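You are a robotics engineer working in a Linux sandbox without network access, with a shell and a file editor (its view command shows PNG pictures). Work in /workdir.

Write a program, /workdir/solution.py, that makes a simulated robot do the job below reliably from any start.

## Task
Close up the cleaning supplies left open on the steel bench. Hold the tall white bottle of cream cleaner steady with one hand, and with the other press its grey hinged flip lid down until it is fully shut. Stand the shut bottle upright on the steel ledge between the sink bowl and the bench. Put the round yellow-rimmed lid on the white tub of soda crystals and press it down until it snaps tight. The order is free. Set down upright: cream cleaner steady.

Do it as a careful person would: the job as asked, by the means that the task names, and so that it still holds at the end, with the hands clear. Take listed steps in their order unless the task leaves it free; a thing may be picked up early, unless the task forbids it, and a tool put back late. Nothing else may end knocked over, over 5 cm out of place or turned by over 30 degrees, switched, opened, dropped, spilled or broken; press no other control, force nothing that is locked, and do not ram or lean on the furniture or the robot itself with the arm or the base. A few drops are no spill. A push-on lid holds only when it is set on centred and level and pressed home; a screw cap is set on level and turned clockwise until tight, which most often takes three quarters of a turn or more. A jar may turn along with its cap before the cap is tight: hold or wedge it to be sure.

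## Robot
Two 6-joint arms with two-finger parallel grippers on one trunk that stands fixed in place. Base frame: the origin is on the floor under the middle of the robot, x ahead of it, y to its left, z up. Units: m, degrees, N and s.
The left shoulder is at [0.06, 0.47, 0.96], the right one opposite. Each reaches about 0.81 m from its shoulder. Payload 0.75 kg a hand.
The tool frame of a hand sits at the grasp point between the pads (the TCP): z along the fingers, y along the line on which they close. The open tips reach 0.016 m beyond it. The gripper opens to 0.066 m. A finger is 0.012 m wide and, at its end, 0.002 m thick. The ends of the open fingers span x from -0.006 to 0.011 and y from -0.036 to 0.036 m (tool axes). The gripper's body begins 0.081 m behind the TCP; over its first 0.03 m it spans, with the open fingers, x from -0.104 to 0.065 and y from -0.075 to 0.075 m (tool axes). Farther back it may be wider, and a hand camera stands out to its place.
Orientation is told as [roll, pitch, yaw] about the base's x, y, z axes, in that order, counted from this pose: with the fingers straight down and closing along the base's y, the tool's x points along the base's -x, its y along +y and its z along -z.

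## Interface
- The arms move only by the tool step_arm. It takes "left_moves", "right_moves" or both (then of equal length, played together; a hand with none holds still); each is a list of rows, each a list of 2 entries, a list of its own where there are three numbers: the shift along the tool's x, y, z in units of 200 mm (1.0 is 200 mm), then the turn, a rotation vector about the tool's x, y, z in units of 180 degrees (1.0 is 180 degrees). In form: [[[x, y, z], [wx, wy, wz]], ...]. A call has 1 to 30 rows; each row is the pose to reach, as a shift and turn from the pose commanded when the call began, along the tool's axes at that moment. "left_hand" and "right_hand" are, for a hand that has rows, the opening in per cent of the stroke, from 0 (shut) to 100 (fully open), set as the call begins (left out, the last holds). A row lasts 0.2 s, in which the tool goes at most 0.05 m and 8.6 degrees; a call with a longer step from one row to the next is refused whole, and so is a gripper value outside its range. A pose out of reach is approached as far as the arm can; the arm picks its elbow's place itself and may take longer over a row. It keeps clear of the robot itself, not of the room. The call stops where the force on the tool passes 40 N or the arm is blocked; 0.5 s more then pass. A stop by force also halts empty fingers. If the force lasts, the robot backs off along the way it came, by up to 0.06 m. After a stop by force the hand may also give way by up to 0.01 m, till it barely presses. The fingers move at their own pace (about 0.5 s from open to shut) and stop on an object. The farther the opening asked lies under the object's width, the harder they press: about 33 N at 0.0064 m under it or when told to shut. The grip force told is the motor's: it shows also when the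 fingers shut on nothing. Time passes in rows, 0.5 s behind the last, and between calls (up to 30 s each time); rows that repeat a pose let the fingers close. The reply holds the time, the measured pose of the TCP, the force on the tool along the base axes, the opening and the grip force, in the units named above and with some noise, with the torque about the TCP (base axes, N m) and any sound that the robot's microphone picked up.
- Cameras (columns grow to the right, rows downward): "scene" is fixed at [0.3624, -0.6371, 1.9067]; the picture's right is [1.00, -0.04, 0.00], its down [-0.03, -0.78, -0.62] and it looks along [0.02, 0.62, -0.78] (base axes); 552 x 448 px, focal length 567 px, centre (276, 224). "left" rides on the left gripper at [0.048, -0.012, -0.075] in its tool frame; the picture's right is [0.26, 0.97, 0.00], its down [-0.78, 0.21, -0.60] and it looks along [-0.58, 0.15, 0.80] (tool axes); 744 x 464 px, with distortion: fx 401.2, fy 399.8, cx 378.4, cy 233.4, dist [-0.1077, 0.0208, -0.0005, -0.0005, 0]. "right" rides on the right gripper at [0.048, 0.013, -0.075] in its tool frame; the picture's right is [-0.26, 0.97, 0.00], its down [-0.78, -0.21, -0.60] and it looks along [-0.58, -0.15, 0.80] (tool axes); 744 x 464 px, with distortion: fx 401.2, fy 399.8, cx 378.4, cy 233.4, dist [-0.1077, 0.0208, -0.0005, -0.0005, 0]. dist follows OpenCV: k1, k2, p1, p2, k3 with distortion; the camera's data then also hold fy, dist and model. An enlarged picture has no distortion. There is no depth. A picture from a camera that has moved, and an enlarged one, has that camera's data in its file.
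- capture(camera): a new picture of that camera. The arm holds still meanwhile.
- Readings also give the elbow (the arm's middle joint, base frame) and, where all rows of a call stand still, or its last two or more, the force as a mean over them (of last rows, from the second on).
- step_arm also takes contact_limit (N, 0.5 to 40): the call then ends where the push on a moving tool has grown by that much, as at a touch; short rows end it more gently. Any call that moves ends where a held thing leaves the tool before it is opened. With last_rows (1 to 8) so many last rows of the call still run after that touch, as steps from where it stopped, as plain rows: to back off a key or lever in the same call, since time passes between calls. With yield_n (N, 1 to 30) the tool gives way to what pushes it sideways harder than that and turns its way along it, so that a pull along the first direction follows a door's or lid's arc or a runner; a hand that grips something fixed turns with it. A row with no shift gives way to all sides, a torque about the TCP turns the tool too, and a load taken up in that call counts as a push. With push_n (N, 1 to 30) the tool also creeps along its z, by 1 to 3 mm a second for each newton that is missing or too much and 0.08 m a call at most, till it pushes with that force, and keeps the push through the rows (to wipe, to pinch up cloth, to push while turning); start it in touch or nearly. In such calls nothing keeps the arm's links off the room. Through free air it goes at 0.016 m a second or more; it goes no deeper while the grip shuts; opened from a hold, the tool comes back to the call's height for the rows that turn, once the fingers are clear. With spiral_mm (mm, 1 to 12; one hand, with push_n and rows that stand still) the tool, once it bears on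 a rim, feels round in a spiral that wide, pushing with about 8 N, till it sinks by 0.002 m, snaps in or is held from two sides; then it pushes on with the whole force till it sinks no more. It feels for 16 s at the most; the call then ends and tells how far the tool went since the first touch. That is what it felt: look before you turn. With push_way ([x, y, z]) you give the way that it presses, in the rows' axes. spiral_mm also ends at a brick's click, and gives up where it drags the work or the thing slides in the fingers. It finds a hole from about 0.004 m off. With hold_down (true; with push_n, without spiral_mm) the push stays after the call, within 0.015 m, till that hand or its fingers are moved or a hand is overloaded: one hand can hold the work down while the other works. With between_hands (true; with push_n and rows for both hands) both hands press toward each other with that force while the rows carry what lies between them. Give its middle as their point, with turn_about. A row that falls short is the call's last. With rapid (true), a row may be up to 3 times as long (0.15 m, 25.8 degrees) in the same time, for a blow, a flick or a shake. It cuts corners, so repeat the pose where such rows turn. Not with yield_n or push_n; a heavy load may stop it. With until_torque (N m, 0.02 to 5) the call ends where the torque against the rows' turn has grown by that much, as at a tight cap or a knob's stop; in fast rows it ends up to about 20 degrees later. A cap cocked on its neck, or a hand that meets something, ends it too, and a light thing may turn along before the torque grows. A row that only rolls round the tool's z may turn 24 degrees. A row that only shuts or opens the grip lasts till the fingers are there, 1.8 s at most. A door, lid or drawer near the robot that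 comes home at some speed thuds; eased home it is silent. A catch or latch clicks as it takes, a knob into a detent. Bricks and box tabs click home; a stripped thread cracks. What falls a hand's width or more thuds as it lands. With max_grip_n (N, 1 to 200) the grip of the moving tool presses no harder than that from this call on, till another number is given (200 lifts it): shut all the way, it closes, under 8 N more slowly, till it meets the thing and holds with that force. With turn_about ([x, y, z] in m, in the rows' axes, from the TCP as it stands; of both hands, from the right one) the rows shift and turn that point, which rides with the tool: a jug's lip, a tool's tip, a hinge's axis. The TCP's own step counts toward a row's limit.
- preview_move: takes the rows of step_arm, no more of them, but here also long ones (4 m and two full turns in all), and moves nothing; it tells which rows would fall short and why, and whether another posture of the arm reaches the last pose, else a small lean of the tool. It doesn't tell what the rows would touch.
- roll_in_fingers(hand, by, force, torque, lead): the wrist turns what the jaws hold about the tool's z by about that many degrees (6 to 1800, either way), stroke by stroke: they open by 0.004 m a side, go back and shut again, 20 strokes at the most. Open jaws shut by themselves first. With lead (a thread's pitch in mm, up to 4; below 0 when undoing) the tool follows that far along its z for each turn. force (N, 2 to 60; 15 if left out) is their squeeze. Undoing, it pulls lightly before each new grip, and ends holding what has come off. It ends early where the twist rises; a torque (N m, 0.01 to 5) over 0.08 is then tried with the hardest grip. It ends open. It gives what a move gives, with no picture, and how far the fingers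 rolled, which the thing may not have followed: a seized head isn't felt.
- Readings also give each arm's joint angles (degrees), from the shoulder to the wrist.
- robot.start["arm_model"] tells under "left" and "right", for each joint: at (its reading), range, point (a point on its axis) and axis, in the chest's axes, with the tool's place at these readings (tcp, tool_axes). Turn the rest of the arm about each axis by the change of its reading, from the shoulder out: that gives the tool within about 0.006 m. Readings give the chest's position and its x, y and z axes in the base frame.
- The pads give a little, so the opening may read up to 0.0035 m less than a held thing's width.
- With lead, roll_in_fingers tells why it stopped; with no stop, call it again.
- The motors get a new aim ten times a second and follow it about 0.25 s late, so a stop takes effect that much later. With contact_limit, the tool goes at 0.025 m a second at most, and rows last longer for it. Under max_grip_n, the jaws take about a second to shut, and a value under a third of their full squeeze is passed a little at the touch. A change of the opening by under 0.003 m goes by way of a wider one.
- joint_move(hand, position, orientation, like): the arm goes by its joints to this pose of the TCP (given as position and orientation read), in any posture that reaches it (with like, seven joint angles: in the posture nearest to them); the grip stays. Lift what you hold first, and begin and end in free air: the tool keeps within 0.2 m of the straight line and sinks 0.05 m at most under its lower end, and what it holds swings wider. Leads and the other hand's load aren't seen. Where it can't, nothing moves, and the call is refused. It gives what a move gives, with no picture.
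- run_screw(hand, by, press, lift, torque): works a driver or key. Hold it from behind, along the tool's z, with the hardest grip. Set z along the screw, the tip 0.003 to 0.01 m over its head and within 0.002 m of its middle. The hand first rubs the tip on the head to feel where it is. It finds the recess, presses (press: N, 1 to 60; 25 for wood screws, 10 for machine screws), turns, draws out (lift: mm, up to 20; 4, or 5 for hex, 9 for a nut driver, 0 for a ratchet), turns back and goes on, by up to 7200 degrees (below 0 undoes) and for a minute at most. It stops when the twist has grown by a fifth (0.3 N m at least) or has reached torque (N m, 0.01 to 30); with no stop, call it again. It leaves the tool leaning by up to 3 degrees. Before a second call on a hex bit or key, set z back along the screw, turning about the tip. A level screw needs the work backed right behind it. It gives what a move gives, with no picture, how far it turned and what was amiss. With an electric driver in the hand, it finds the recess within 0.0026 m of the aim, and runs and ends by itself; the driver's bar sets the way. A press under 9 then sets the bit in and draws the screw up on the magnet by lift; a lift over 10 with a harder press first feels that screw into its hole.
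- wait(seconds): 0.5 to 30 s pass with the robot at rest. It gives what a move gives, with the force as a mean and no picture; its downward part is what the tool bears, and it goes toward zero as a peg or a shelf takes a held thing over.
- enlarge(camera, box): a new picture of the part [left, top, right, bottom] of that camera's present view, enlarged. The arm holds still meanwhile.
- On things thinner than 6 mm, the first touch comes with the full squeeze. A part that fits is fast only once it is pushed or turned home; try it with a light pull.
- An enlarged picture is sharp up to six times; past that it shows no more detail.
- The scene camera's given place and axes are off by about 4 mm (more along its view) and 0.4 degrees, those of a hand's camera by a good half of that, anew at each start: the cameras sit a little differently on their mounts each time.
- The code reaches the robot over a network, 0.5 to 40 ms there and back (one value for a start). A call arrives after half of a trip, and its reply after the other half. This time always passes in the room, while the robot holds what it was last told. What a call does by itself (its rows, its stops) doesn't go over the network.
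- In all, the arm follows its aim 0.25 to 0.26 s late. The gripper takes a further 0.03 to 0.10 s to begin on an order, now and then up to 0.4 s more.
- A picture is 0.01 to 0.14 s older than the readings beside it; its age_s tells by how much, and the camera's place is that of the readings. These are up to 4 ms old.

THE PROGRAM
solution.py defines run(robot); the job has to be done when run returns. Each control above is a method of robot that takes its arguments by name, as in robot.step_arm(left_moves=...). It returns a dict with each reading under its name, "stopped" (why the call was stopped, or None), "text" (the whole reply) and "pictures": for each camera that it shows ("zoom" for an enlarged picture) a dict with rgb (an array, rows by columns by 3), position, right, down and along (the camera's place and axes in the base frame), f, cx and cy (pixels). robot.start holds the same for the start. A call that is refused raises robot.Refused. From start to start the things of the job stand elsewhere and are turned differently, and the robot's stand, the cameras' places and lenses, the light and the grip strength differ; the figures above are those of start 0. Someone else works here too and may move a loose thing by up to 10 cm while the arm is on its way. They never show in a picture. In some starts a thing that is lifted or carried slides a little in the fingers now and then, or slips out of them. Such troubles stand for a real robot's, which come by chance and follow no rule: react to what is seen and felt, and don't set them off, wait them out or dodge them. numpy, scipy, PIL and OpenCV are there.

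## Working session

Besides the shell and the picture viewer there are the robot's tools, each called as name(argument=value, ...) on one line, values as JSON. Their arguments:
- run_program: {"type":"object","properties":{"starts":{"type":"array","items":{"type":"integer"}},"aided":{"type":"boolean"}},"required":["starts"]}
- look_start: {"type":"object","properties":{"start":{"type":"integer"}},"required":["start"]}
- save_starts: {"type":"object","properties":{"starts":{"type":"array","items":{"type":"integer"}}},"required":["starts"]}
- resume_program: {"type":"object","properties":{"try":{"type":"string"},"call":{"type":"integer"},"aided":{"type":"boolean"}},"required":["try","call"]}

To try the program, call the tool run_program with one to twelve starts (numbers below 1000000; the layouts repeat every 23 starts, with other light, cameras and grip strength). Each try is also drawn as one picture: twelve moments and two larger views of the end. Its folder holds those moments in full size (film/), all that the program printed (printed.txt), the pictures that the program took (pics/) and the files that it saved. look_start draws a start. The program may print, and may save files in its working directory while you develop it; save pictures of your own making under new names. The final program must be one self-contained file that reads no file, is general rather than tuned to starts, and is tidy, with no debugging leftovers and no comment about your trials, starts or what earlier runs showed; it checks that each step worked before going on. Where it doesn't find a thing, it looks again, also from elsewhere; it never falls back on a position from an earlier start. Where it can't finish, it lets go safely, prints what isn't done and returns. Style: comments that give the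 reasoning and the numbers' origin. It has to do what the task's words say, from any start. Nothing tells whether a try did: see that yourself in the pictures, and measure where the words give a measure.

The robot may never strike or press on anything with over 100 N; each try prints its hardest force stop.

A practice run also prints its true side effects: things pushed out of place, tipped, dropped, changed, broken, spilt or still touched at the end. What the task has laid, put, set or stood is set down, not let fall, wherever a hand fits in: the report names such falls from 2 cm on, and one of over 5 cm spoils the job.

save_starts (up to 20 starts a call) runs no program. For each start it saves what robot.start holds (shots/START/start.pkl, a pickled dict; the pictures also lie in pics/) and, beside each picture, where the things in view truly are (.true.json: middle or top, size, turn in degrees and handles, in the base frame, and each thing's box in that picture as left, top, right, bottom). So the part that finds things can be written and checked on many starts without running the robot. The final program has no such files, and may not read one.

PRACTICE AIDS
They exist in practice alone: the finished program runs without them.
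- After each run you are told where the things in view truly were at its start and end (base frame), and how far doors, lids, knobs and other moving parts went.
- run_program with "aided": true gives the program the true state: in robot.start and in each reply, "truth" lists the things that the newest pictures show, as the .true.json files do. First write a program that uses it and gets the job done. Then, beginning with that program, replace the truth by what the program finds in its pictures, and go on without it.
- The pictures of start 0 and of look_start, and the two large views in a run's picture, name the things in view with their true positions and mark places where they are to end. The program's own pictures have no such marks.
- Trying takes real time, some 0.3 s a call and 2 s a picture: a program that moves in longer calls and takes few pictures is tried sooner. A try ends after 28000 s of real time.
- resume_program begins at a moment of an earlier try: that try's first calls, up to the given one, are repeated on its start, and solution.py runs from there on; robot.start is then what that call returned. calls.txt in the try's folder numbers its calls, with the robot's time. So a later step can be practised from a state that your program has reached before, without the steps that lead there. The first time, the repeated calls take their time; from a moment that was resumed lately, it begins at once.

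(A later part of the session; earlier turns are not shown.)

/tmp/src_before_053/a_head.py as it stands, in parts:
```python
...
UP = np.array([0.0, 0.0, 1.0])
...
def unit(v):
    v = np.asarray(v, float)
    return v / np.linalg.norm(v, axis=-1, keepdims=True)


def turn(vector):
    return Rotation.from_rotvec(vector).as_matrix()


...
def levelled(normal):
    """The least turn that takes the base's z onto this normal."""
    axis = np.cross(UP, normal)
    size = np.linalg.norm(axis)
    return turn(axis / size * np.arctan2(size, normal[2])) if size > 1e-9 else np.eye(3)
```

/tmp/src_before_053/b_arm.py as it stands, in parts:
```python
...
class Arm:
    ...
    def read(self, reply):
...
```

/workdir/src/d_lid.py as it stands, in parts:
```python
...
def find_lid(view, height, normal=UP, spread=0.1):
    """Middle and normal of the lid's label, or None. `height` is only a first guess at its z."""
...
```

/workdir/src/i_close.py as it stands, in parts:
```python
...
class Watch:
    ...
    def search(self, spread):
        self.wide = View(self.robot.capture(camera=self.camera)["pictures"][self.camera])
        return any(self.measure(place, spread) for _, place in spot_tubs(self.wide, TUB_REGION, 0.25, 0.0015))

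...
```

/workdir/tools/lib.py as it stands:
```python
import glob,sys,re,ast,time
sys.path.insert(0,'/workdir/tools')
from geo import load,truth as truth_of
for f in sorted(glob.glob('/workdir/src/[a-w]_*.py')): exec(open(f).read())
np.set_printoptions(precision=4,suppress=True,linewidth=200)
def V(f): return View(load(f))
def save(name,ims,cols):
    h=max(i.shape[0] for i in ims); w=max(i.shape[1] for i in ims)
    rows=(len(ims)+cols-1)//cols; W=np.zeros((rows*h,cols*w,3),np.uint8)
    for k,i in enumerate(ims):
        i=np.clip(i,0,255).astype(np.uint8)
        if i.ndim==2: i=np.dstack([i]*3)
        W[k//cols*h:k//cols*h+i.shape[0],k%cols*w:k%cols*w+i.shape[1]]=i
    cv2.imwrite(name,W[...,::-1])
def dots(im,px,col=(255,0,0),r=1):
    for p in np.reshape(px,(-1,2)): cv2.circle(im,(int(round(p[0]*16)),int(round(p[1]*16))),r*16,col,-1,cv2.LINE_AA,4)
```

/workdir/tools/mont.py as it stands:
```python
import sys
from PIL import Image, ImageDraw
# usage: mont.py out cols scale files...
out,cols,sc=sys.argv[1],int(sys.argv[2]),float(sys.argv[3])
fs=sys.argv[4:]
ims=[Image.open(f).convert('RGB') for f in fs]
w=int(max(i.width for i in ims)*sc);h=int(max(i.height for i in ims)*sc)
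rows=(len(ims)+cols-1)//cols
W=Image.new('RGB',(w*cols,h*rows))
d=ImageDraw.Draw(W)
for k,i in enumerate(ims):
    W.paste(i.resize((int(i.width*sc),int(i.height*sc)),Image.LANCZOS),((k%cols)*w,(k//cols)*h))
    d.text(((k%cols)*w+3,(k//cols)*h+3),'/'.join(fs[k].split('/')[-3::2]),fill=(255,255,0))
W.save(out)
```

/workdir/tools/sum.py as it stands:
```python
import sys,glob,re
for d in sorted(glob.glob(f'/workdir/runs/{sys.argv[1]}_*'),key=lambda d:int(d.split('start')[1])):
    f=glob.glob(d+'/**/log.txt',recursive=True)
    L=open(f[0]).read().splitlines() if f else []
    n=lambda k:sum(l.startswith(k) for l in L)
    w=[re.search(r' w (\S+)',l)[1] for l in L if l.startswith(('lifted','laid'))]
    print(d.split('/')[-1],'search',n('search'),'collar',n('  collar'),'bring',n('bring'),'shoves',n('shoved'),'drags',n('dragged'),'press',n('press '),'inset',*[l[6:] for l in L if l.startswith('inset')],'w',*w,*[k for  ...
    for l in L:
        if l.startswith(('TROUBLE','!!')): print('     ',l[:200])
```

run_program(starts=[98,99,100,101,102,103,104,105,106,107,108,109])

```text
start 98: the program ran to its end; ended at 177 s after 115 calls; force stops 0; side effects: none; picture: runs/056_start98/film.png
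truly, at the start (base frame, m): cream cleaner bottle middle [0.417, -0.013, 1.036], turned 132.0 degrees; cream cleaner flip lid middle [0.415, -0.025, 1.193], turned to 50.0 degrees (shut 0.0, open 165.0); sink ledge top [0.64, 0.195, 0.88], turned -90.0 degrees; soda crystals tub middle [0.395, -0.143, 0.942], turned -94.0 degrees; lid middle [0.42, -0.33, 0.893], turned -90.0 degrees; dish brush middle [0.628, -0.53, 0.908], turned 86.0 degrees; teaspoon middle [0.58, -0.635, 0.895], turned -88.0 degrees
truly, at the end (base frame, m): cream cleaner bottle middle [0.627, 0.188, 1.028], turned 163.0 degrees; cream cleaner flip lid middle [0.627, 0.189, 1.177], turned to -0.0 degrees (shut 0.0, open 165.0); soda crystals tub middle [0.396, -0.142, 0.942], turned -94.0 degrees; folding stool middle [0.049, 0.612, 0.518], turned -90.0 degrees; teaspoon middle [0.58, -0.635, 0.895], turned -88.0 degrees
truly, parts that move: cream cleaner flip lid turns from 0 (shut) to 165 (open) degrees: 50 at the start, -0 to 50 on the way, -0 at the end; dish soap dispenser push pad slides from 0 (shut) to 12 (open) mm: -0 at the start, -0 to -0 on the way, -0 at the end; spray trigger turns from 0 (shut) to 20 (open) degrees: -0 at the start, -0 to -0 on the way, -0 at the end; tap lever turns from 0 (shut) to 38 (open) degrees: 0 at the start, 0 to 0 on the way, 0 at the end; tap spout turns from -55 (shut) to 55 (open) degrees: 0 at the start, 0 to 0 on the way, 0 at the end
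All done.

start 99: the program ran to its end; ended at 191 s after 138 calls; force stops 0; side effects: none; picture: runs/056_start99/film.png
truly, at the start (base frame, m): cream cleaner bottle middle [0.485, 0.039, 1.036], turned 76.0 degrees; cream cleaner flip lid middle [0.474, 0.034, 1.193], turned to 50.0 degrees (shut 0.0, open 165.0); sink ledge top [0.69, 0.195, 0.88], turned -90.0 degrees; soda crystals tub middle [0.512, -0.161, 0.942], turned -109.0 degrees; lid middle [0.47, -0.33, 0.893], turned -90.0 degrees
truly, at the end (base frame, m): cream cleaner bottle middle [0.686, 0.214, 1.028], turned 97.0 degrees; cream cleaner flip lid middle [0.686, 0.214, 1.177], turned to -0.0 degrees (shut 0.0, open 165.0); soda crystals tub middle [0.516, -0.158, 0.942], turned -110.0 degrees
truly, parts that move: cream cleaner flip lid turns from 0 (shut) to 165 (open) degrees: 50 at the start, -0 to 50 on the way, -0 at the end; dish soap dispenser push pad slides from 0 (shut) to 12 (open) mm: -0 at the start, -0 to -0 on the way, -0 at the end; spray trigger turns from 0 (shut) to 20 (open) degrees: -0 at the start, -0 to -0 on the way, -0 at the end; tap spout turns from -55 (shut) to 55 (open) degrees: 0 at the start, 0 to 0 on the way, 0 at the end; glasswasher start button slides from 0 (shut) to 2 (open) mm: -0 at the start, -0 to -0 on the way, -0 at the end; glasswasher program dial turns from 0 (shut) to 240 (open) degrees: 0 at the start, 0 to 0 on the way, 0 at the end; top drawer slides from 0 (shut) to 420 (open) mm: 0 at the start, 0 to 0 on the way, 0 at the end
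All done.

start 100: the program ran to its end; ended at 209 s after 138 calls; force stops 0; side effects: none; picture: runs/056_start100/film.png
truly, at the start (base frame, m): cream cleaner bottle middle [0.526, 0.044, 1.036], turned -58.0 degrees; cream cleaner flip lid middle [0.53, 0.056, 1.193], turned to 50.0 degrees (shut 0.0, open 165.0); sink ledge top [0.69, 0.245, 0.88], turned -90.0 degrees; soda crystals tub middle [0.464, -0.12, 0.942], turned 132.0 degrees; lid middle [0.47, -0.28, 0.893], turned -90.0 degrees; teaspoon middle [0.63, -0.585, 0.895], turned -88.0 degrees
truly, at the end (base frame, m): cream cleaner bottle middle [0.679, 0.236, 1.028], turned -38.0 degrees; cream cleaner flip lid middle [0.679, 0.235, 1.177], turned to -0.0 degrees (shut 0.0, open 165.0); soda crystals tub middle [0.466, -0.119, 0.942], turned 132.0 degrees
truly, parts that move: cream cleaner flip lid turns from 0 (shut) to 165 (open) degrees: 50 at the start, -0 to 50 on the way, -0 at the end; dish soap dispenser push pad slides from 0 (shut) to 12 (open) mm: -0 at the start, -0 to -0 on the way, -0 at the end; tap spout turns from -55 (shut) to 55 (open) degrees: 0 at the start, 0 to 0 on the way, 0 at the end; spray trigger turns from 0 (shut) to 20 (open) degrees: -0 at the start, -0 to -0 on the way, -0 at the end; glasswasher start button slides from 0 (shut) to 2 (open) mm: -0 at the start, -0 to -0 on the way, -0 at the end; top drawer slides from 0 (shut) to 420 (open) mm: 0 at the start, 0 to 0 on the way, 0 at the end; glasswasher program dial turns from 0 (shut) to 240 (open) degrees: 0 at the start, 0 to 0 on the way, 0 at the end
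All done.

start 101: the program ran to its end; ended at 193 s after 136 calls; force stops 0; side effects: none; picture: runs/056_start101/film.png
truly, at the start (base frame, m): cream cleaner bottle middle [0.401, 0.096, 1.036], turned 52.0 degrees; cream cleaner flip lid middle [0.389, 0.096, 1.193], turned to 50.0 degrees (shut 0.0, open 165.0); sink ledge top [0.64, 0.245, 0.88], turned -90.0 degrees; soda crystals tub middle [0.411, -0.128, 0.942], turned 105.0 degrees; lid middle [0.42, -0.28, 0.893], turned -90.0 degrees; teaspoon middle [0.58, -0.585, 0.895], turned -88.0 degrees; dish brush middle [0.628, -0.48, 0.908], turned 86.0 degrees
truly, at the end (base frame, m): cream cleaner bottle middle [0.646, 0.236, 1.028], turned 82.0 degrees; cream cleaner flip lid middle [0.646, 0.236, 1.177], turned to -0.0 degrees (shut 0.0, open 165.0); sink ledge top [0.64, 0.245, 0.88], turned -90.0 degrees; soda crystals tub middle [0.412, -0.128, 0.942], turned 105.0 degrees; teaspoon middle [0.58, -0.585, 0.895], turned -88.0 degrees
truly, parts that move: cream cleaner flip lid turns from 0 (shut) to 165 (open) degrees: 50 at the start, -0 to 50 on the way, -0 at the end; dish soap dispenser push pad slides from 0 (shut) to 12 (open) mm: -0 at the start, -0 to -0 on the way, -0 at the end; spray trigger turns from 0 (shut) to 20 (open) degrees: -0 at the start, -0 to -0 on the way, -0 at the end; tap spout turns from -55 (shut) to 55 (open) degrees: 0 at the start, 0 to 0 on the way, 0 at the end; glasswasher program dial turns from 0 (shut) to 240 (open) degrees: 0 at the start, 0 to 0 on the way, 0 at the end; top drawer slides from 0 (shut) to 420 (open) mm: 0 at the start, 0 to 0 on the way, 0 at the end; glasswasher start button slides from 0 (shut)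 to 2 (open) mm: -0 at the start, -0 to -0 on the way, -0 at the end
All done.

start 102: the program ran to its end; ended at 252 s after 165 calls; force stops 0; side effects: none; picture: runs/056_start102/film.png
truly, at the start (base frame, m): cream cleaner bottle middle [0.488, 0.036, 1.036], turned -82.0 degrees; cream cleaner flip lid middle [0.497, 0.045, 1.193], turned to 50.0 degrees (shut 0.0, open 165.0); soda crystals tub middle [0.444, -0.114, 0.942], turned -66.0 degrees; lid middle [0.42, -0.28, 0.893], turned -90.0 degrees; teaspoon middle [0.58, -0.585, 0.895], turned -88.0 degrees; dish brush middle [0.628, -0.48, 0.908], turned 86.0 degrees
truly, at the end (base frame, m): cream cleaner bottle middle [0.653, 0.27, 1.028], turned -48.0 degrees; sink ledge top [0.64, 0.245, 0.88], turned -90.0 degrees; soda crystals tub middle [0.447, -0.112, 0.942], turned -67.0 degrees; folding stool middle [0.049, 0.662, 0.518], turned -90.0 degrees; teaspoon middle [0.58, -0.585, 0.895], turned -88.0 degrees
truly, parts that move: cream cleaner flip lid turns from 0 (shut) to 165 (open) degrees: 50 at the start, -0 to 50 on the way, -0 at the end; dish soap dispenser push pad slides from 0 (shut) to 12 (open) mm: -0 at the start, -0 to -0 on the way, -0 at the end; tap spout turns from -55 (shut) to 55 (open) degrees: 0 at the start, 0 to 0 on the way, 0 at the end; spray trigger turns from 0 (shut) to 20 (open) degrees: -0 at the start, -0 to -0 on the way, -0 at the end; top drawer slides from 0 (shut) to 420 (open) mm: 0 at the start, 0 to 0 on the way, 0 at the end; glasswasher start button slides from 0 (shut) to 2 (open) mm: -0 at the start, -0 to -0 on the way, -0 at the end; glasswasher program dial turns from 0 (shut) to 240 (open) degrees: 0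 at the start, 0 to 0 on the way, 0 at the end
All done.

start 103: the program ran to its end; ended at 178 s after 116 calls; force stops 0; side effects: none; picture: runs/056_start103/film.png
truly, at the start (base frame, m): cream cleaner bottle middle [0.401, 0.042, 1.036], turned -23.0 degrees; cream cleaner flip lid middle [0.398, 0.054, 1.193], turned to 50.0 degrees (shut 0.0, open 165.0); sink ledge top [0.69, 0.195, 0.88], turned -90.0 degrees; soda crystals tub middle [0.46, -0.155, 0.942], turned -79.0 degrees; lid middle [0.47, -0.33, 0.893], turned -90.0 degrees
truly, at the end (base frame, m): cream cleaner bottle middle [0.685, 0.201, 1.028], turned -2.0 degrees; cream cleaner flip lid middle [0.685, 0.2, 1.177], turned to -0.0 degrees (shut 0.0, open 165.0); soda crystals tub middle [0.462, -0.154, 0.942], turned -79.0 degrees
truly, parts that move: cream cleaner flip lid turns from 0 (shut) to 165 (open) degrees: 50 at the start, -0 to 50 on the way, -0 at the end; dish soap dispenser push pad slides from 0 (shut) to 12 (open) mm: -0 at the start, -0 to -0 on the way, -0 at the end; spray trigger turns from 0 (shut) to 20 (open) degrees: -0 at the start, -0 to -0 on the way, -0 at the end; tap lever turns from 0 (shut) to 38 (open) degrees: 0 at the start, 0 to 0 on the way, 0 at the end; tap spout turns from -55 (shut) to 55 (open) degrees: 0 at the start, 0 to 0 on the way, 0 at the end; glasswasher start button slides from 0 (shut) to 2 (open) mm: -0 at the start, -0 to -0 on the way, -0 at the end; glasswasher program dial turns from 0 (shut) to 240 (open) degrees: 0 at the start, 0 to 0 on the way, 0 at the end; top drawer slides from 0 (shut) to 420 (open) mm: 0 at the start, 0 to 0 on the way, 0 at the end
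All done.

start 104: the program ran to its end; ended at 193 s after 124 calls; force stops 0; side effects: none; picture: runs/056_start104/film.png
truly, at the start (base frame, m): cream cleaner bottle middle [0.275, -0.08, 1.036], turned 152.0 degrees; cream cleaner flip lid middle [0.277, -0.092, 1.193], turned to 50.0 degrees (shut 0.0, open 165.0); sink ledge top [0.59, 0.245, 0.88], turned -90.0 degrees; soda crystals tub middle [0.418, -0.121, 0.942], turned -100.0 degrees; lid middle [0.37, -0.28, 0.893], turned -90.0 degrees; teaspoon middle [0.53, -0.585, 0.895], turned -88.0 degrees; dish brush middle [0.578, -0.48, 0.908], turned 86.0 degrees
truly, at the end (base frame, m): cream cleaner bottle middle [0.602, 0.259, 1.028], turned -169.0 degrees; cream cleaner flip lid middle [0.602, 0.26, 1.177], turned to -0.0 degrees (shut 0.0, open 165.0); sink ledge top [0.59, 0.245, 0.88], turned -90.0 degrees; soda crystals tub middle [0.42, -0.12, 0.942], turned -100.0 degrees; cereal bowl middle [0.585, -0.73, 0.922], turned -90.0 degrees
truly, parts that move: cream cleaner flip lid turns from 0 (shut) to 165 (open) degrees: 50 at the start, -0 to 50 on the way, -0 at the end; dish soap dispenser push pad slides from 0 (shut) to 12 (open) mm: -0 at the start, -0 to -0 on the way, -0 at the end; spray trigger turns from 0 (shut) to 20 (open) degrees: -0 at the start, -0 to -0 on the way, -0 at the end; tap spout turns from -55 (shut) to 55 (open) degrees: 0 at the start, 0 to 0 on the way, 0 at the end; tap lever turns from 0 (shut) to 38 (open) degrees: 0 at the start, 0 to 0 on the way, 0 at the end; tap heat knob turns from 0 (shut) to 60 (open) degrees: -0 at the start, -0 to -0 on the way, -0 at the end; glasswasher program dial turns from 0 (shut) to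 240 (open) degrees: 0 at the start, 0 to 0 on the way, 0 at the end
All done.

start 105: the program ran to its end; ended at 285 s after 204 calls; force stops 0; side effects: none; picture: runs/056_start105/film.png
truly, at the start (base frame, m): cream cleaner bottle middle [0.419, 0.114, 1.036], turned 131.0 degrees; cream cleaner flip lid middle [0.417, 0.102, 1.193], turned to 50.0 degrees (shut 0.0, open 165.0); sink ledge top [0.59, 0.295, 0.88], turned -90.0 degrees; soda crystals tub middle [0.372, -0.075, 0.942], turned 40.0 degrees; teaspoon middle [0.53, -0.535, 0.895], turned -88.0 degrees; lid middle [0.37, -0.23, 0.893], turned -90.0 degrees; dish brush middle [0.578, -0.43, 0.908], turned 86.0 degrees; cereal bowl middle [0.585, -0.68, 0.922], turned -90.0 degrees
truly, at the end (base frame, m): cream cleaner bottle middle [0.604, 0.304, 1.028], turned -175.0 degrees; cream cleaner flip lid middle [0.604, 0.304, 1.177], turned to -0.0 degrees (shut 0.0, open 165.0); sink ledge top [0.59, 0.295, 0.88], turned -90.0 degrees; soda crystals tub middle [0.373, -0.074, 0.942], turned 40.0 degrees; teaspoon middle [0.53, -0.535, 0.895], turned -88.0 degrees; cereal bowl middle [0.585, -0.68, 0.922], turned -90.0 degrees
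truly, parts that move: cream cleaner flip lid turns from 0 (shut) to 165 (open) degrees: 50 at the start, -0 to 50 on the way, -0 at the end; dish soap dispenser push pad slides from 0 (shut) to 12 (open) mm: -0 at the start, -0 to -0 on the way, -0 at the end; spray trigger turns from 0 (shut) to 20 (open) degrees: -0 at the start, -0 to -0 on the way, -0 at the end; tap spout turns from -55 (shut) to 55 (open) degrees: 0 at the start, 0 to 0 on the way, 0 at the end; glasswasher program dial turns from 0 (shut) to 240 (open) degrees: 0 at the start, 0 to 0 on the way, 0 at the end; top drawer slides from 0 (shut) to 420 (open) mm: 0 at the start, 0 to 0 on the way, 0 at the end
close_bottle: the bottle slipped out of the fingers
close_bottle: the bottle slipped out of the fingers
close_bottle: the bottle slipped out of the fingers
All done.

start 106: the program ran to its end; ended at 167 s after 119 calls; force stops 0; side effects: none; picture: runs/056_start106/film.png
truly, at the start (base frame, m): cream cleaner bottle middle [0.348, 0.087, 1.036], turned 91.0 degrees; cream cleaner flip lid middle [0.338, 0.079, 1.193], turned to 50.0 degrees (shut 0.0, open 165.0); sink ledge top [0.64, 0.245, 0.88], turned -90.0 degrees; soda crystals tub middle [0.471, -0.056, 0.942], turned -77.0 degrees; lid middle [0.42, -0.28, 0.893], turned -90.0 degrees; teaspoon middle [0.58, -0.585, 0.895], turned -88.0 degrees; dish brush middle [0.628, -0.48, 0.908], turned 86.0 degrees
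truly, at the end (base frame, m): cream cleaner bottle middle [0.632, 0.24, 1.028], turned 127.0 degrees; cream cleaner flip lid middle [0.633, 0.241, 1.177], turned to -0.0 degrees (shut 0.0, open 165.0); soda crystals tub middle [0.473, -0.056, 0.942], turned -77.0 degrees; folding stool middle [0.049, 0.662, 0.518], turned -90.0 degrees
truly, parts that move: cream cleaner flip lid turns from 0 (shut) to 165 (open) degrees: 50 at the start, -0 to 50 on the way, -0 at the end; dish soap dispenser push pad slides from 0 (shut) to 12 (open) mm: -0 at the start, -0 to -0 on the way, -0 at the end; spray trigger turns from 0 (shut) to 20 (open) degrees: -0 at the start, -0 to -0 on the way, -0 at the end; tap lever turns from 0 (shut) to 38 (open) degrees: 0 at the start, 0 to 0 on the way, 0 at the end; tap spout turns from -55 (shut) to 55 (open) degrees: 0 at the start, 0 to 0 on the way, 0 at the end; glasswasher program dial turns from 0 (shut) to 240 (open) degrees: 0 at the start, 0 to 0 on the way, 0 at the end
All done.

start 107: the program ran to its end; ended at 198 s after 139 calls; force stops 0; side effects: none; picture: runs/056_start107/film.png
truly, at the start (base frame, m): cream cleaner bottle middle [0.389, 0.092, 1.036], turned -158.0 degrees; cream cleaner flip lid middle [0.4, 0.086, 1.193], turned to 50.0 degrees (shut 0.0, open 165.0); sink ledge top [0.64, 0.295, 0.88], turned -90.0 degrees; soda crystals tub middle [0.352, -0.087, 0.942], turned 79.0 degrees; lid middle [0.42, -0.23, 0.893], turned -90.0 degrees; teaspoon middle [0.58, -0.535, 0.895], turned -88.0 degrees; dish brush middle [0.628, -0.43, 0.908], turned 86.0 degrees
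truly, at the end (base frame, m): cream cleaner bottle middle [0.65, 0.284, 1.028], turned -129.0 degrees; cream cleaner flip lid middle [0.65, 0.284, 1.177], turned to -0.0 degrees (shut 0.0, open 165.0); sink ledge top [0.64, 0.295, 0.88], turned -90.0 degrees; soda crystals tub middle [0.352, -0.087, 0.942], turned 79.0 degrees; teaspoon middle [0.58, -0.535, 0.895], turned -88.0 degrees
truly, parts that move: cream cleaner flip lid turns from 0 (shut) to 165 (open) degrees: 50 at the start, -0 to 50 on the way, -0 at the end; dish soap dispenser push pad slides from 0 (shut) to 12 (open) mm: -0 at the start, -0 to -0 on the way, -0 at the end; spray trigger turns from 0 (shut) to 20 (open) degrees: -0 at the start, -0 to -0 on the way, -0 at the end; tap lever turns from 0 (shut) to 38 (open) degrees: 0 at the start, 0 to 0 on the way, 0 at the end; tap spout turns from -55 (shut) to 55 (open) degrees: 0 at the start, 0 to 0 on the way, 0 at the end; glasswasher start button slides from 0 (shut) to 2 (open) mm: -0 at the start, -0 to -0 on the way, -0 at the end; glasswasher program dial turns from 0 (shut) to 240 (open) degrees: 0 at the start, 0 to 0 on the way, 0 at the end
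All done.

start 108: the program ran to its end; ended at 205 s after 119 calls; force stops 0; side effects: none; picture: runs/056_start108/film.png
truly, at the start (base frame, m): cream cleaner bottle middle [0.404, 0.059, 1.036], turned 3.0 degrees; cream cleaner flip lid middle [0.396, 0.068, 1.193], turned to 50.0 degrees (shut 0.0, open 165.0); sink ledge top [0.59, 0.295, 0.88], turned -90.0 degrees; soda crystals tub middle [0.39, -0.053, 0.942], turned 162.0 degrees; teaspoon middle [0.53, -0.535, 0.895], turned -88.0 degrees; lid middle [0.37, -0.23, 0.893], turned -90.0 degrees; dish brush middle [0.578, -0.43, 0.908], turned 86.0 degrees; cereal bowl middle [0.585, -0.68, 0.922], turned -90.0 degrees
truly, at the end (base frame, m): cream cleaner bottle middle [0.595, 0.296, 1.028], turned 40.0 degrees; cream cleaner flip lid middle [0.595, 0.296, 1.177], turned to -0.0 degrees (shut 0.0, open 165.0); sink ledge top [0.59, 0.295, 0.88], turned -90.0 degrees; soda crystals tub middle [0.391, -0.052, 0.942], turned 162.0 degrees; teaspoon middle [0.53, -0.535, 0.895], turned -88.0 degrees; cereal bowl middle [0.585, -0.68, 0.922], turned -90.0 degrees
truly, parts that move: cream cleaner flip lid turns from 0 (shut) to 165 (open) degrees: 50 at the start, -0 to 50 on the way, -0 at the end; dish soap dispenser push pad slides from 0 (shut) to 12 (open) mm: -0 at the start, -0 to -0 on the way, -0 at the end; spray trigger turns from 0 (shut) to 20 (open) degrees: -0 at the start, -0 to -0 on the way, -0 at the end; tap lever turns from 0 (shut) to 38 (open) degrees: 0 at the start, 0 to 0 on the way, 0 at the end; tap spout turns from -55 (shut) to 55 (open) degrees: 0 at the start, 0 to 0 on the way, 0 at the end
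All done.

start 109: the program ran to its end; ended at 359 s after 267 calls; force stops 0; side effects: none; picture: runs/056_start109/film.png
truly, at the start (base frame, m): cream cleaner bottle middle [0.432, -0.069, 1.036], turned 80.0 degrees; cream cleaner flip lid middle [0.421, -0.075, 1.193], turned to 50.0 degrees (shut 0.0, open 165.0); sink ledge top [0.69, 0.195, 0.88], turned -90.0 degrees; soda crystals tub middle [0.471, -0.201, 0.942], turned 88.0 degrees; lid middle [0.47, -0.33, 0.893], turned -90.0 degrees
truly, at the end (base frame, m): cream cleaner bottle middle [0.677, 0.193, 1.028], turned 111.0 degrees; cream cleaner flip lid middle [0.677, 0.194, 1.177], turned to -0.0 degrees (shut 0.0, open 165.0); soda crystals tub middle [0.452, -0.234, 0.942], turned 86.0 degrees; folding stool middle [0.099, 0.612, 0.518], turned -90.0 degrees
truly, parts that move: cream cleaner flip lid turns from 0 (shut) to 165 (open) degrees: 50 at the start, -0 to 50 on the way, -0 at the end; dish soap dispenser push pad slides from 0 (shut) to 12 (open) mm: -0 at the start, -0 to -0 on the way, -0 at the end; spray trigger turns from 0 (shut) to 20 (open) degrees: -0 at the start, -0 to -0 on the way, -0 at the end; tap spout turns from -55 (shut) to 55 (open) degrees: 0 at the start, 0 to 0 on the way, 0 at the end; glasswasher start button slides from 0 (shut) to 2 (open) mm: -0 at the start, -0 to -0 on the way, -0 at the end; glasswasher program dial turns from 0 (shut) to 240 (open) degrees: 0 at the start, 0 to 0 on the way, 0 at the end; top drawer slides from 0 (shut) to 420 (open) mm: 0 at the start, 0 to 0 on the way, 0 at the end
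close_bottle: the bottle slipped out of the fingers
close_tub: the tub is no longer to be seen
close_tub: the tub is no longer to be seen
close_tub: the tub is no longer to be seen
close_tub: more nudges at the lid would push the tub out of its place
close_tub: more nudges at the lid would push the tub out of its place
Not done: the tub is not closed
```

```bash
cd /workdir; python tools/sum.py 056 | cut -c1-150; sed -n '/^stands/,$p' runs/056_start109/log.txt | grep -v "spot\|match" | cut -c1-190
```

```text
056_start98 search 1 collar 9 bring 0 shoves 2 drags 0 press 1 inset 133 19 w 0.0052 0.0053 click snap
056_start99 search 1 collar 14 bring 1 shoves 2 drags 0 press 2 inset 134 23 w 0.0054 0.0054 click snap
056_start100 search 1 collar 14 bring 1 shoves 2 drags 0 press 1 inset 132 18 w 0.0052 0.0057 click snap
056_start101 search 1 collar 14 bring 1 shoves 2 drags 0 press 1 inset 132 21 w 0.0057 0.0057 click snap
056_start102 search 1 collar 16 bring 1 shoves 2 drags 0 press 2 inset 134 20 w 0.0059 0.0059 click snap
056_start103 search 1 collar 10 bring 0 shoves 2 drags 0 press 2 inset 136 18 w 0.0056 0.0056 click snap
056_start104 search 1 collar 9 bring 0 shoves 2 drags 0 press 1 inset 133 20 w 0.0056 0.0057 click snap
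056_start105 search 4 collar 26 bring 1 shoves 2 drags 0 press 1 inset 131 22 w 0.0054 0.0051 click snap
      !! ['stopped in row 2 (left hand): the held thing left the tool; the commanded pose is now the measured one']
      TROUBLE close_bottle: Trouble('the bottle slipped out of the fingers')
      !! ['stopped in row 2 (left hand): the held thing left the tool; the commanded pose is now the measured one']
      TROUBLE close_bottle: Trouble('the bottle slipped out of the fingers')
      !! ['stopped in row 2 (left hand): the held thing left the tool; the commanded pose is now the measured one']
      TROUBLE close_bottle: Trouble('the bottle slipped out of the fingers')
056_start106 search 1 collar 10 bring 0 shoves 2 drags 0 press 2 inset 138 22 w 0.0054 0.0054 click snap
056_start107 search 1 collar 15 bring 1 shoves 2 drags 0 press 1 inset 131 19 w 0.0053 0.0053 click snap
056_start108 search 1 collar 10 bring 0 shoves 2 drags 0 press 2 inset 130 18 w 0.0049 0.0049 click snap
056_start109 search 2 collar 13 bring 0 shoves 4 drags 0 press 1 inset 136 24 26 31 18 14 w 0.0056 0.0057 0.0052 0.0058 0.0035 click snap
      TROUBLE close_bottle: Trouble('the bottle slipped out of the fingers')
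      TROUBLE close_tub: Trouble('the tub is no longer to be seen')
      TROUBLE close_tub: Trouble('the tub is no longer to be seen')
      TROUBLE close_tub: Trouble('the tub is no longer to be seen')
      TROUBLE close_tub: Trouble('more nudges at the lid would push the tub out of its place')
      TROUBLE close_tub: Trouble('more nudges at the lid would push the tub out of its place')
stands [ 1.  4. -6.] [0.0178 0.0502 0.9986] True
tub 0.74 (array([ 0.4751, -0.1967,  0.9958]), array([-0.0085, -0.01  ,  0.9999]))
  lid [ 0.4678 -0.3411  0.8932] [-2.9  3. ] 240
edges [0.332] [0.4849]
inset 136
  lid [ 0.4715 -0.3304  0.8976] [-2.3  0.9] 237
shoved right [ 0.4195 -0.3295  0.9131] c-p [-0.  2. 13.] F [15.  6. -1.] w 0.0398 q [ 25.   4. 116. -10.  47.  31.]  heard: click [-113.   -0.   -0.]
  lid [ 0.3562 -0.3376  0.8936] [-2.9  3.1] 240
edges [0.332] [0.4209]
inset 24
  lid [ 0.356  -0.3185  0.8952] [-2.9 -3.7] 224
  lid [ 0.3563 -0.3173  0.8951] [-2.4 -3.9] 221
at rim right [ 0.3095 -0.2911  0.8994] c-p [1. 0. 7.] F [  1.  11. -10.] w 0.0356 q [ 74.  16. 139. -76.  77.  70.]  heard: click [-0.9  1.2  1.9]
pinched right [ 0.3102 -0.2911  0.9001] c-p [1. 0. 6.] F [-1.  7. -1.] w 0.0112 q [ 74.  16. 139. -77.  77.  70.]  heard: click
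lifted right [ 0.3789 -0.3229  1.0574] c-p [-1. -0. 14.] F [-0.  1. -9.] w 0.0056 q [ 59.  -2. 135. -94.  86.  48.]  heard: click
  sight 0.02 []
  sight 0.13 [(np.float64(0.2), array([-130.,  -34.])), (np.float64(0.2), array([-128.,  -13.])), (np.float64(0.16), array([-130.,  120.]))]
  sight 0.02 [(np.float64(0.22), array([-133.,  -33.]))]
opened right [ 0.3149 -0.2939  0.8982] c-p [ 1. -0.  2.] F [-0.  4.  3.] w 0.0662 q [ 72.  16. 140. -78.  76.  70.]  heard: click
TROUBLE close_tub: Trouble('the tub is no longer to be seen')
  sight 0.02 [(np.float32(0.57), array([ 0., -1.]))]
  watch: lid None
tub 0.78 (array([ 0.4751, -0.1967,  0.9957]), array([-0.0081, -0.011 ,  0.9999]))
  lid [ 0.358  -0.3423  0.8937] [-2.9  3.2] 240
edges [0.332] [0.4223]
inset 26
  lid [ 0.3583 -0.3235  0.8953] [-2.9 -3.7] 230
  lid [ 0.3586 -0.3222  0.8953] [-2.3 -3.9] 223
at rim right [ 0.3121 -0.2974  0.8983] c-p [1. 0. 7.] F [  1.  10. -11.] w 0.0361 q [ 73.  16. 140. -77.  77.  70.]  heard: click [-0.6 -0.3  0.6]
pinched right [ 0.3124 -0.2973  0.8989] c-p [1. 0. 6.] F [ 2.  7. -2.] w 0.0119 q [ 73.  16. 140. -77.  77.  70.]  heard: click
lifted right [ 0.3794 -0.3286  1.0551] c-p [ 1. -1. 14.] F [  0.   1. -10.] w 0.0057 q [ 58.  -2. 136. -95.  85.  48.]  heard: click
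  sight 0.02 [(np.float64(0.17), array([-10., -18.]))]
  sight 0.13 [(np.float64(0.21), array([-130.,  -11.])), (np.float64(0.2), array([-130.,  -34.])), (np.float64(0.17), array([-122.,   66.]))]
  sight 0.02 [(np.float64(0.22), array([-128.,  -17.]))]
opened right [ 0.3166 -0.3015  0.898 ] c-p [ 1. -0.  1.] F [0. 1. 3.] w 0.0661 q [ 72.  16. 141. -79.  76.  70.]  heard: click
TROUBLE close_tub: Trouble('the tub is no longer to be seen')
  sight 0.02 [(np.float32(0.57), array([ 0., -1.]))]
  watch: lid None
tub 0.78 (array([ 0.4751, -0.1968,  0.9958]), array([-0.0082, -0.0106,  0.9999]))
  lid [ 0.3629 -0.3465  0.893 ] [-3.1  3.1] 240
edges [0.332] [0.4443]
inset 31
  lid [ 0.3677 -0.344   0.8978] [-2.7  0.7] 240
shoved right [ 0.4173 -0.3454  0.9097] c-p [ 1.  3. 13.] F [15.  5. -1.] w 0.04 q [ 23.   3. 118.  -9.  46.  28.]  heard: click [-8. -0. -0.]
  lid [ 0.3497 -0.3481  0.8934] [-3.  3.] 240
edges [0.332] [0.4448]
inset 18
  lid [ 0.3521 -0.3297  0.8949] [-3.5 -3.5] 230
  lid [ 0.3525 -0.3284  0.8953] [-2.8 -3.8] 219
at rim right [ 0.3091 -0.2989  0.8978] c-p [1. 1. 8.] F [  0.  12. -11.] w 0.036 q [ 73.  17. 138. -73.  79.  70.]  heard: click [0.2 0.6 0.1]
pinched right [ 0.3097 -0.2992  0.8983] c-p [0. 2. 7.] F [ 0.  7. -1.] w 0.0121 q [ 73.  17. 138. -73.  79.  70.]  heard: click
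lifted right [ 0.374  -0.3388  1.0536] c-p [ 0.  1. 14.] F [ -0.   1. -10.] w 0.0052 q [ 59.  -1. 135. -91.  89.  48.]  heard: click
  sight 0.02 [(np.float64(0.16), array([ 1., -3.]))]
  sight 0.13 [(np.float64(0.2), array([-130.,  -19.])), (np.float64(0.19), array([-130.,  -77.])), (np.float64(0.15), array([-130., -128.]))]
  sight 0.02 [(np.float64(0.23), array([-133.,  -13.]))]
opened right [ 0.3149 -0.3037  0.8972] c-p [0. 1. 1.] F [-1. -1.  6.] w 0.0659 q [ 71.  17. 138. -74.  78.  70.]  heard: click
TROUBLE close_tub: Trouble('the tub is no longer to be seen')
  sight 0.02 [(np.float32(0.57), array([ 0., -1.]))]
  watch: lid None
tub 0.78 (array([ 0.4751, -0.1967,  0.9957]), array([-0.0081, -0.0113,  0.9999]))
  lid [ 0.3462 -0.3477  0.8931] [-3.   3.1] 240
edges [0.33] [0.4048]
inset 14
  lid [ 0.3488 -0.3296  0.8948] [-3.3 -3.6] 232
  lid [ 0.349  -0.3287  0.8953] [-2.8 -3.8] 217
at rim right [ 0.3055 -0.3     0.8986] c-p [2. 1. 6.] F [ 1. 10. -8.] w 0.036 q [ 73.  17. 138. -72.  79.  69.]  heard: click [ 0.1 -0.2  0.9]
pinched right [ 0.3059 -0.3     0.8991] c-p [1. 1. 5.] F [1. 6. 0.] w 0.0117 q [ 73.  17. 138. -72.  79.  69.]  heard: click
lifted right [ 0.3704 -0.3375  1.0543] c-p [ 1. -2. 14.] F [  1.   2. -10.] w 0.0058 q [ 59.  -1. 135. -91.  90.  48.]  heard: click
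  sight 0.02 [(np.float64(0.23), array([-1., -3.]))]
  sight 0.13 [(np.float64(0.19), array([-130.,  -19.])), (np.float64(0.19), array([-130.,   13.])), (np.float64(0.18), array([-130.,  -77.]))]
  sight 0.02 [(np.float64(0.22), array([-149.,    0.]))]
  watch: lid (array([-27. , -13.6,  53.2]), array([ 7.8, -2.2]), 221)
  sight 0.02 [(np.float64(0.24), array([-1., -3.]))]
  sight 0.13 [(np.float64(0.19), array([-130.,  -19.])), (np.float64(0.18), array([-130.,  -77.])), (np.float64(0.17), array([-130.,  -51.]))]
  sight 0.02 [(np.float64(0.22), array([-133.,  -19.]))]
  watch: lid (array([-26.7, -12.5,  53.4]), array([ 7.8, -2.2]), 222)
  gap 43.4 miss [  7.7 -18.6   0. ] bite 31.9
  sight 0.02 [(np.float64(0.3), array([ 0., -1.]))]
  sight 0.13 [(np.float64(0.19), array([-130.,    6.])), (np.float64(0.18), array([-128.,   35.])), (np.float64(0.18), array([-10., -18.]))]
  sight 0.02 [(np.float64(0.21), array([-130.,    0.]))]
  watch: lid (array([-34.2,   2.9,  51.7]), array([ 8.1, -1.6]), 221)
  gap 41.7 miss [ 0.2 -3.2  0. ] bite 31.9
  sight 0.02 [(np.float64(0.28), array([ 1., -1.]))]
  sight 0.13 [(np.float64(0.19), array([-128.,  -10.])), (np.float64(0.17), array([-10., -18.])), (np.float64(0.16), array([-128.,   91.]))]
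  sight 0.02 [(np.float64(0.23), array([-132.,   -8.]))]
  watch: lid (array([-35.5,   4.9,  27.2]), array([ 7.7, -1.7]), 221)
  gap 17.3 miss [-1.1 -1.3  0. ] bite 31.9
laid right [ 0.3878 -0.1648  1.0114] c-p [ 2. -1.  1.] F [-0. -1.  6.] w 0.0035 q [ 69.  19. 116. -98.  83.  49.]  heard: click
opened right [ 0.3881 -0.1651  1.0099] c-p [ 1. -1.  2.] F [-1. -1.  5.] w 0.0657 q [ 69.  19. 116. -98.  83.  49.]  heard: click
  sight 0.02 [(np.float64(0.58), array([ 0., -1.]))]
  watch: lid (array([-37.8,   5.6,   4.7]), array([-8.9,  1.8]), 240)
  lid [ 0.4319 -0.1896  1.0025] [-12.6   0.6] 240
shoved right [ 0.4087 -0.1847  1.0031] c-p [6. 0. 6.] F [-14.  -9.  -2.] w 0.03 q [ 50.   7.  97. -28.  61.  69.]  heard: click [45. -7. -0.]
  sight 0.02 [(np.float64(0.54), array([ -8., -17.]))]
  watch: lid (array([ 9.5, 17.7,  3. ]), array([0.2, 0.3]), 240)
  lid [ 0.474  -0.2013  0.9992] [-1.4 -0.1] 240
shoved right [ 0.4882 -0.1721  1.0082] c-p [-2. -3. 22.] F [18. 15.  2.] w 0.0 q [35. 13. 87. -2. 49.  3.]  heard: click [-13. -24.  -0.]
  sight 0.02 [(np.float64(0.46), array([-14., -18.]))]
  watch: lid (array([2.2, 2.3, 3.1]), array([0.2, 0.3]), 240)
  lid [ 0.4534 -0.2352  0.9987] [-1.9  0.9] 240
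press right [ 0.4552 -0.2329  1.0163] c-p [  1.   1. -11.] F [ 3.  1. 23.] w 0.0 q [32. 10. 88. -2. 67.  1.]  heard: clickheard: snap
  sight 0.02 [(np.float64(0.52), array([ -6., -12.]))]
  watch: lid (array([ 9. , 14.3,  1.4]), array([0.2, 0.3]), 240)
TROUBLE close_tub: Trouble('more nudges at the lid would push the tub out of its place')
  sight 0.02 [(np.float64(0.52), array([ 3., -3.]))]
  watch: lid (array([ 9. , 14.4,  1.3]), array([0.2, 0.3]), 240)
  sight 0.02 [(np.float64(0.52), array([ 3., -3.]))]
  watch: lid (array([ 6. , 17.4,  1.3]), array([0.2, 0.3]), 240)
TROUBLE close_tub: Trouble('more nudges at the lid would push the tub out of its place')
```

View /workdir/runs/056_start109/film.png

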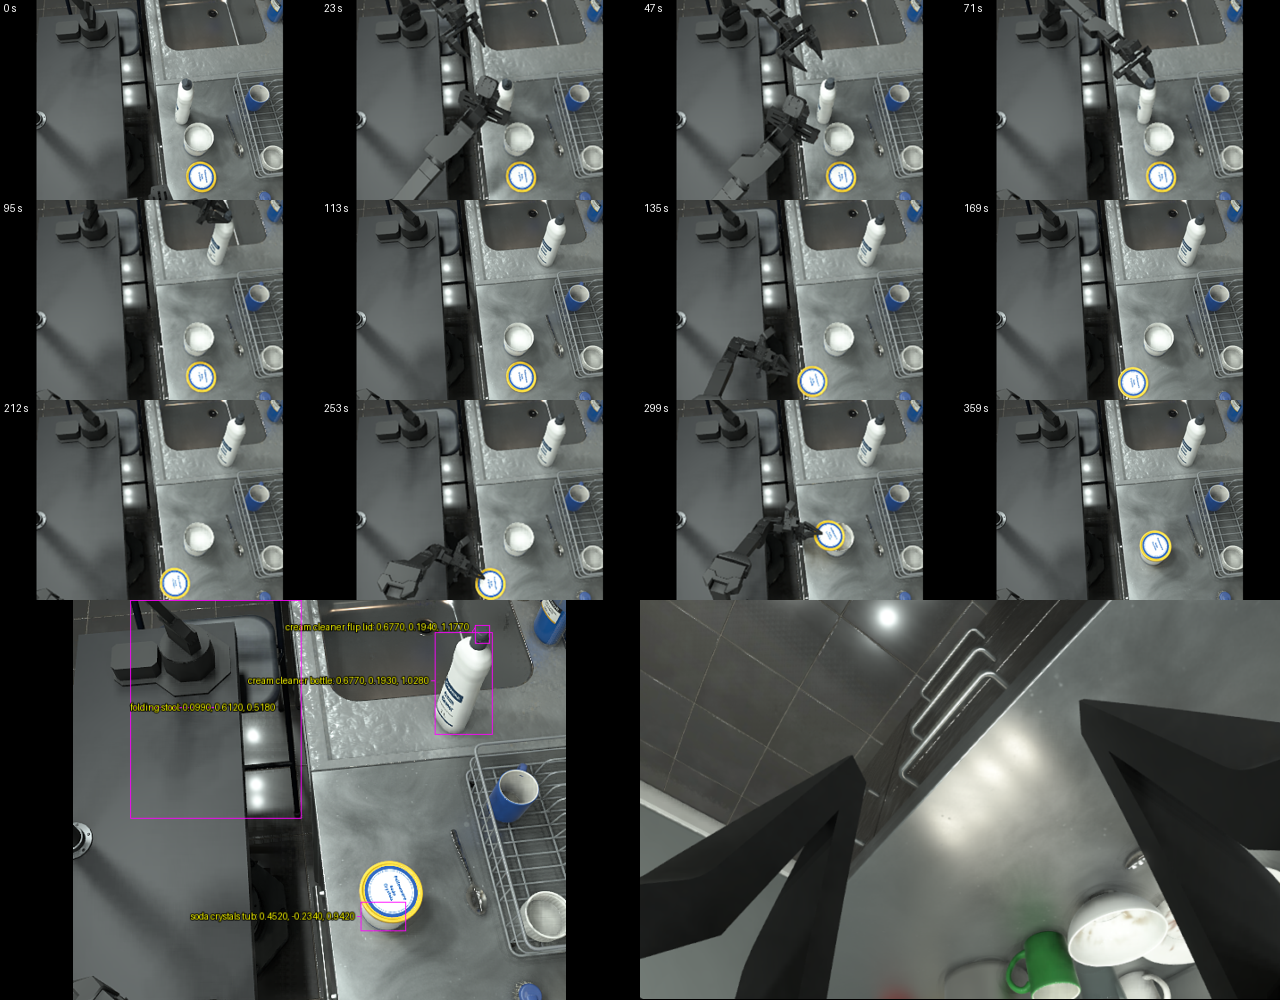

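```bash
cd /workdir && ls runs/056_start109/pics/*zoom.png | xargs -n1 basename | tr '\n' ' '; Z=($(ls runs/056_start109/pics/*zoom.png)); n=${#Z[@]}; echo $n; python tools/mont.py view/m.png 4 0.6 ${Z[0]} ${Z[1]} ${Z[$((n-9))]} ${Z[$((n-6))]} ${Z[$((n-5))]} ${Z[$((n-4))]} ${Z[$((n-3))]} ${Z[$((n-2))]}
```

```text
106_zoom.png 133_zoom.png 134_zoom.png 135_zoom.png 149_zoom.png 151_zoom.png 168_zoom.png 169_zoom.png 170_zoom.png 184_zoom.png 186_zoom.png 211_zoom.png 212_zoom.png 213_zoom.png 227_zoom.png 229_zoom.png 245_zoom.png 246_zoom.png 247_zoom.png 248_zoom.png 249_zoom.png 250_zoom.png 252_zoom.png 253_zoom.png 254_zoom.png 256_zoom.png 257_zoom.png 258_zoom.png 268_zoom.png 278_zoom.png 288_zoom.png 296_zoom.png 299_zoom.png 301_zoom.png 34
```

View /workdir/view/m.png

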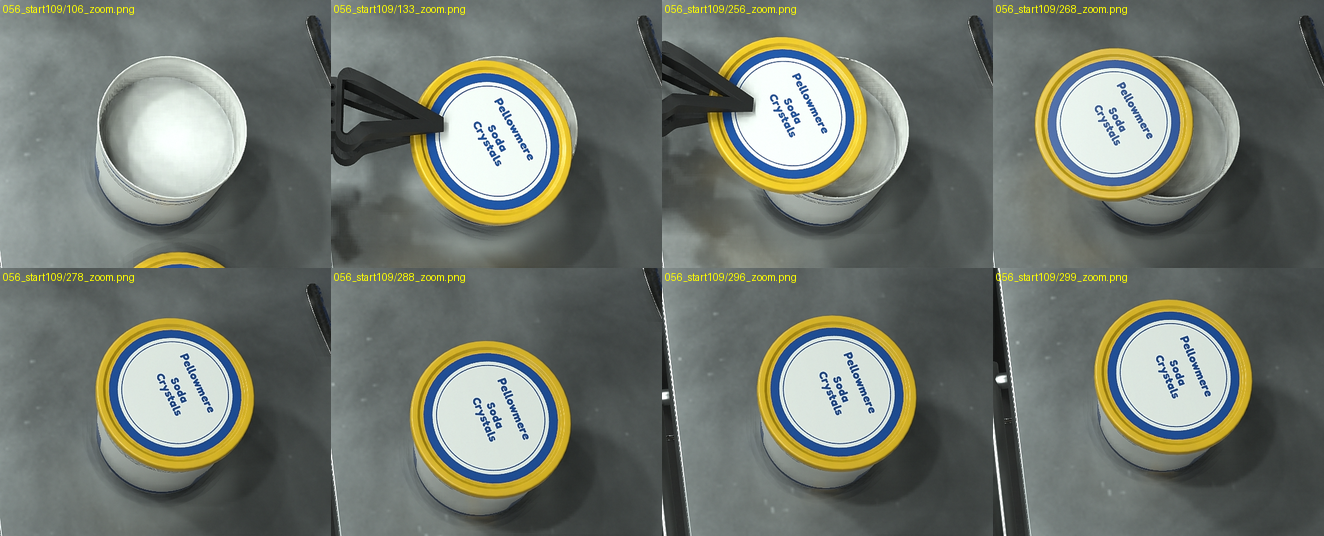

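```bash
cd /workdir && cat > /tmp/mk.py <<'E'
exec(open('/workdir/tools/lib.py').read())
def log(*a): pass
import pickle
S=[]
for d in sorted(glob.glob('/workdir/runs/04[0-8]_start*')+glob.glob('/workdir/runs/05[56]_start*')):
    try: L=open(d+'/log.txt').read()
    except FileNotFoundError: continue
    m=re.search(r'^tub \S+ \(array\(\[(.*?)\]\), array\(\[(.*?)\]\)',L,re.M)
    ms=list(re.finditer(r'^tub \S+ \(array\(\[(.*?)\]\), array\(\[(.*?)\]\)',L,re.M))
    if not ms: continue
    pre=[x for x in ms if x.start()<(L.find('\nlaid') if '\nlaid' in L else 1e9)]
    if not pre: continue
    m=pre[-1]
    tub=np.array(eval('['+m[1]+']')); level=levelled(unit(eval('['+m[2]+']'))).T
    laid=0; last=None
    for f in sorted(glob.glob(d+'/pics/*_zoom.png')):
        v=V(f); v.turn(level,tub)
        span=v.size[1]/v.focal[1]*np.linalg.norm(tub-v.eye)
        if span>.3 : continue
        lid=find_lid(v,tub[2]+.01,UP,.2)
        if lid is None: continue
        o=lid[0]-tub; tilt=np.arccos(lid[1][2])
        if np.linalg.norm(o[:2])>.1 or o[2]<-.02: continue
        if last is not None and np.linalg.norm(last-lid[0])<.001: continue
        last=lid[0]
        if o[2]>.014: kind,true='held',tub
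        elif tilt<.035: kind,true='seated',np.r_[lid[0][:2],tub[2]]
        else:
            laid+=1
            kind,true=('laid',tub) if laid==1 else ('tilted',tub)
        S.append(dict(f=f,kind=kind,true=true,tub=tub,level=level,lid=lid,eye=v.eye))
pickle.dump(S,open('/tmp/cov.pkl','wb'))
import collections
print(collections.Counter(s['kind'] for s in S))
for k in ('seated','laid','tilted'):
    T=np.array([[np.degrees(np.arccos(s['lid'][1][2])),1000*(s['lid'][0][2]-s['tub'][2])] for s in S if s['kind']==k])
    print(k,np.percentile(T,[0,2,50,98,100],axis=0).T.round(1))
E
time python /tmp/mk.py
```

```text
Counter({'held': 330, 'seated': 192, 'laid': 96, 'tilted': 15})
seated [[ 0.   0.1  0.2  0.7  0.9]
 [-2.5  0.6  2.3  4.5 11. ]]
laid [[ 7.1  7.5  8.   9.1 10.1]
 [ 0.1  3.4  5.1  6.6  6.8]]
tilted [[ 2.8  2.9  5.5 14.6 15. ]
 [-2.8 -0.7  5.9  9.8 10.9]]
real	1m18.419s
user	1m16.831s
sys	0m1.305s
```

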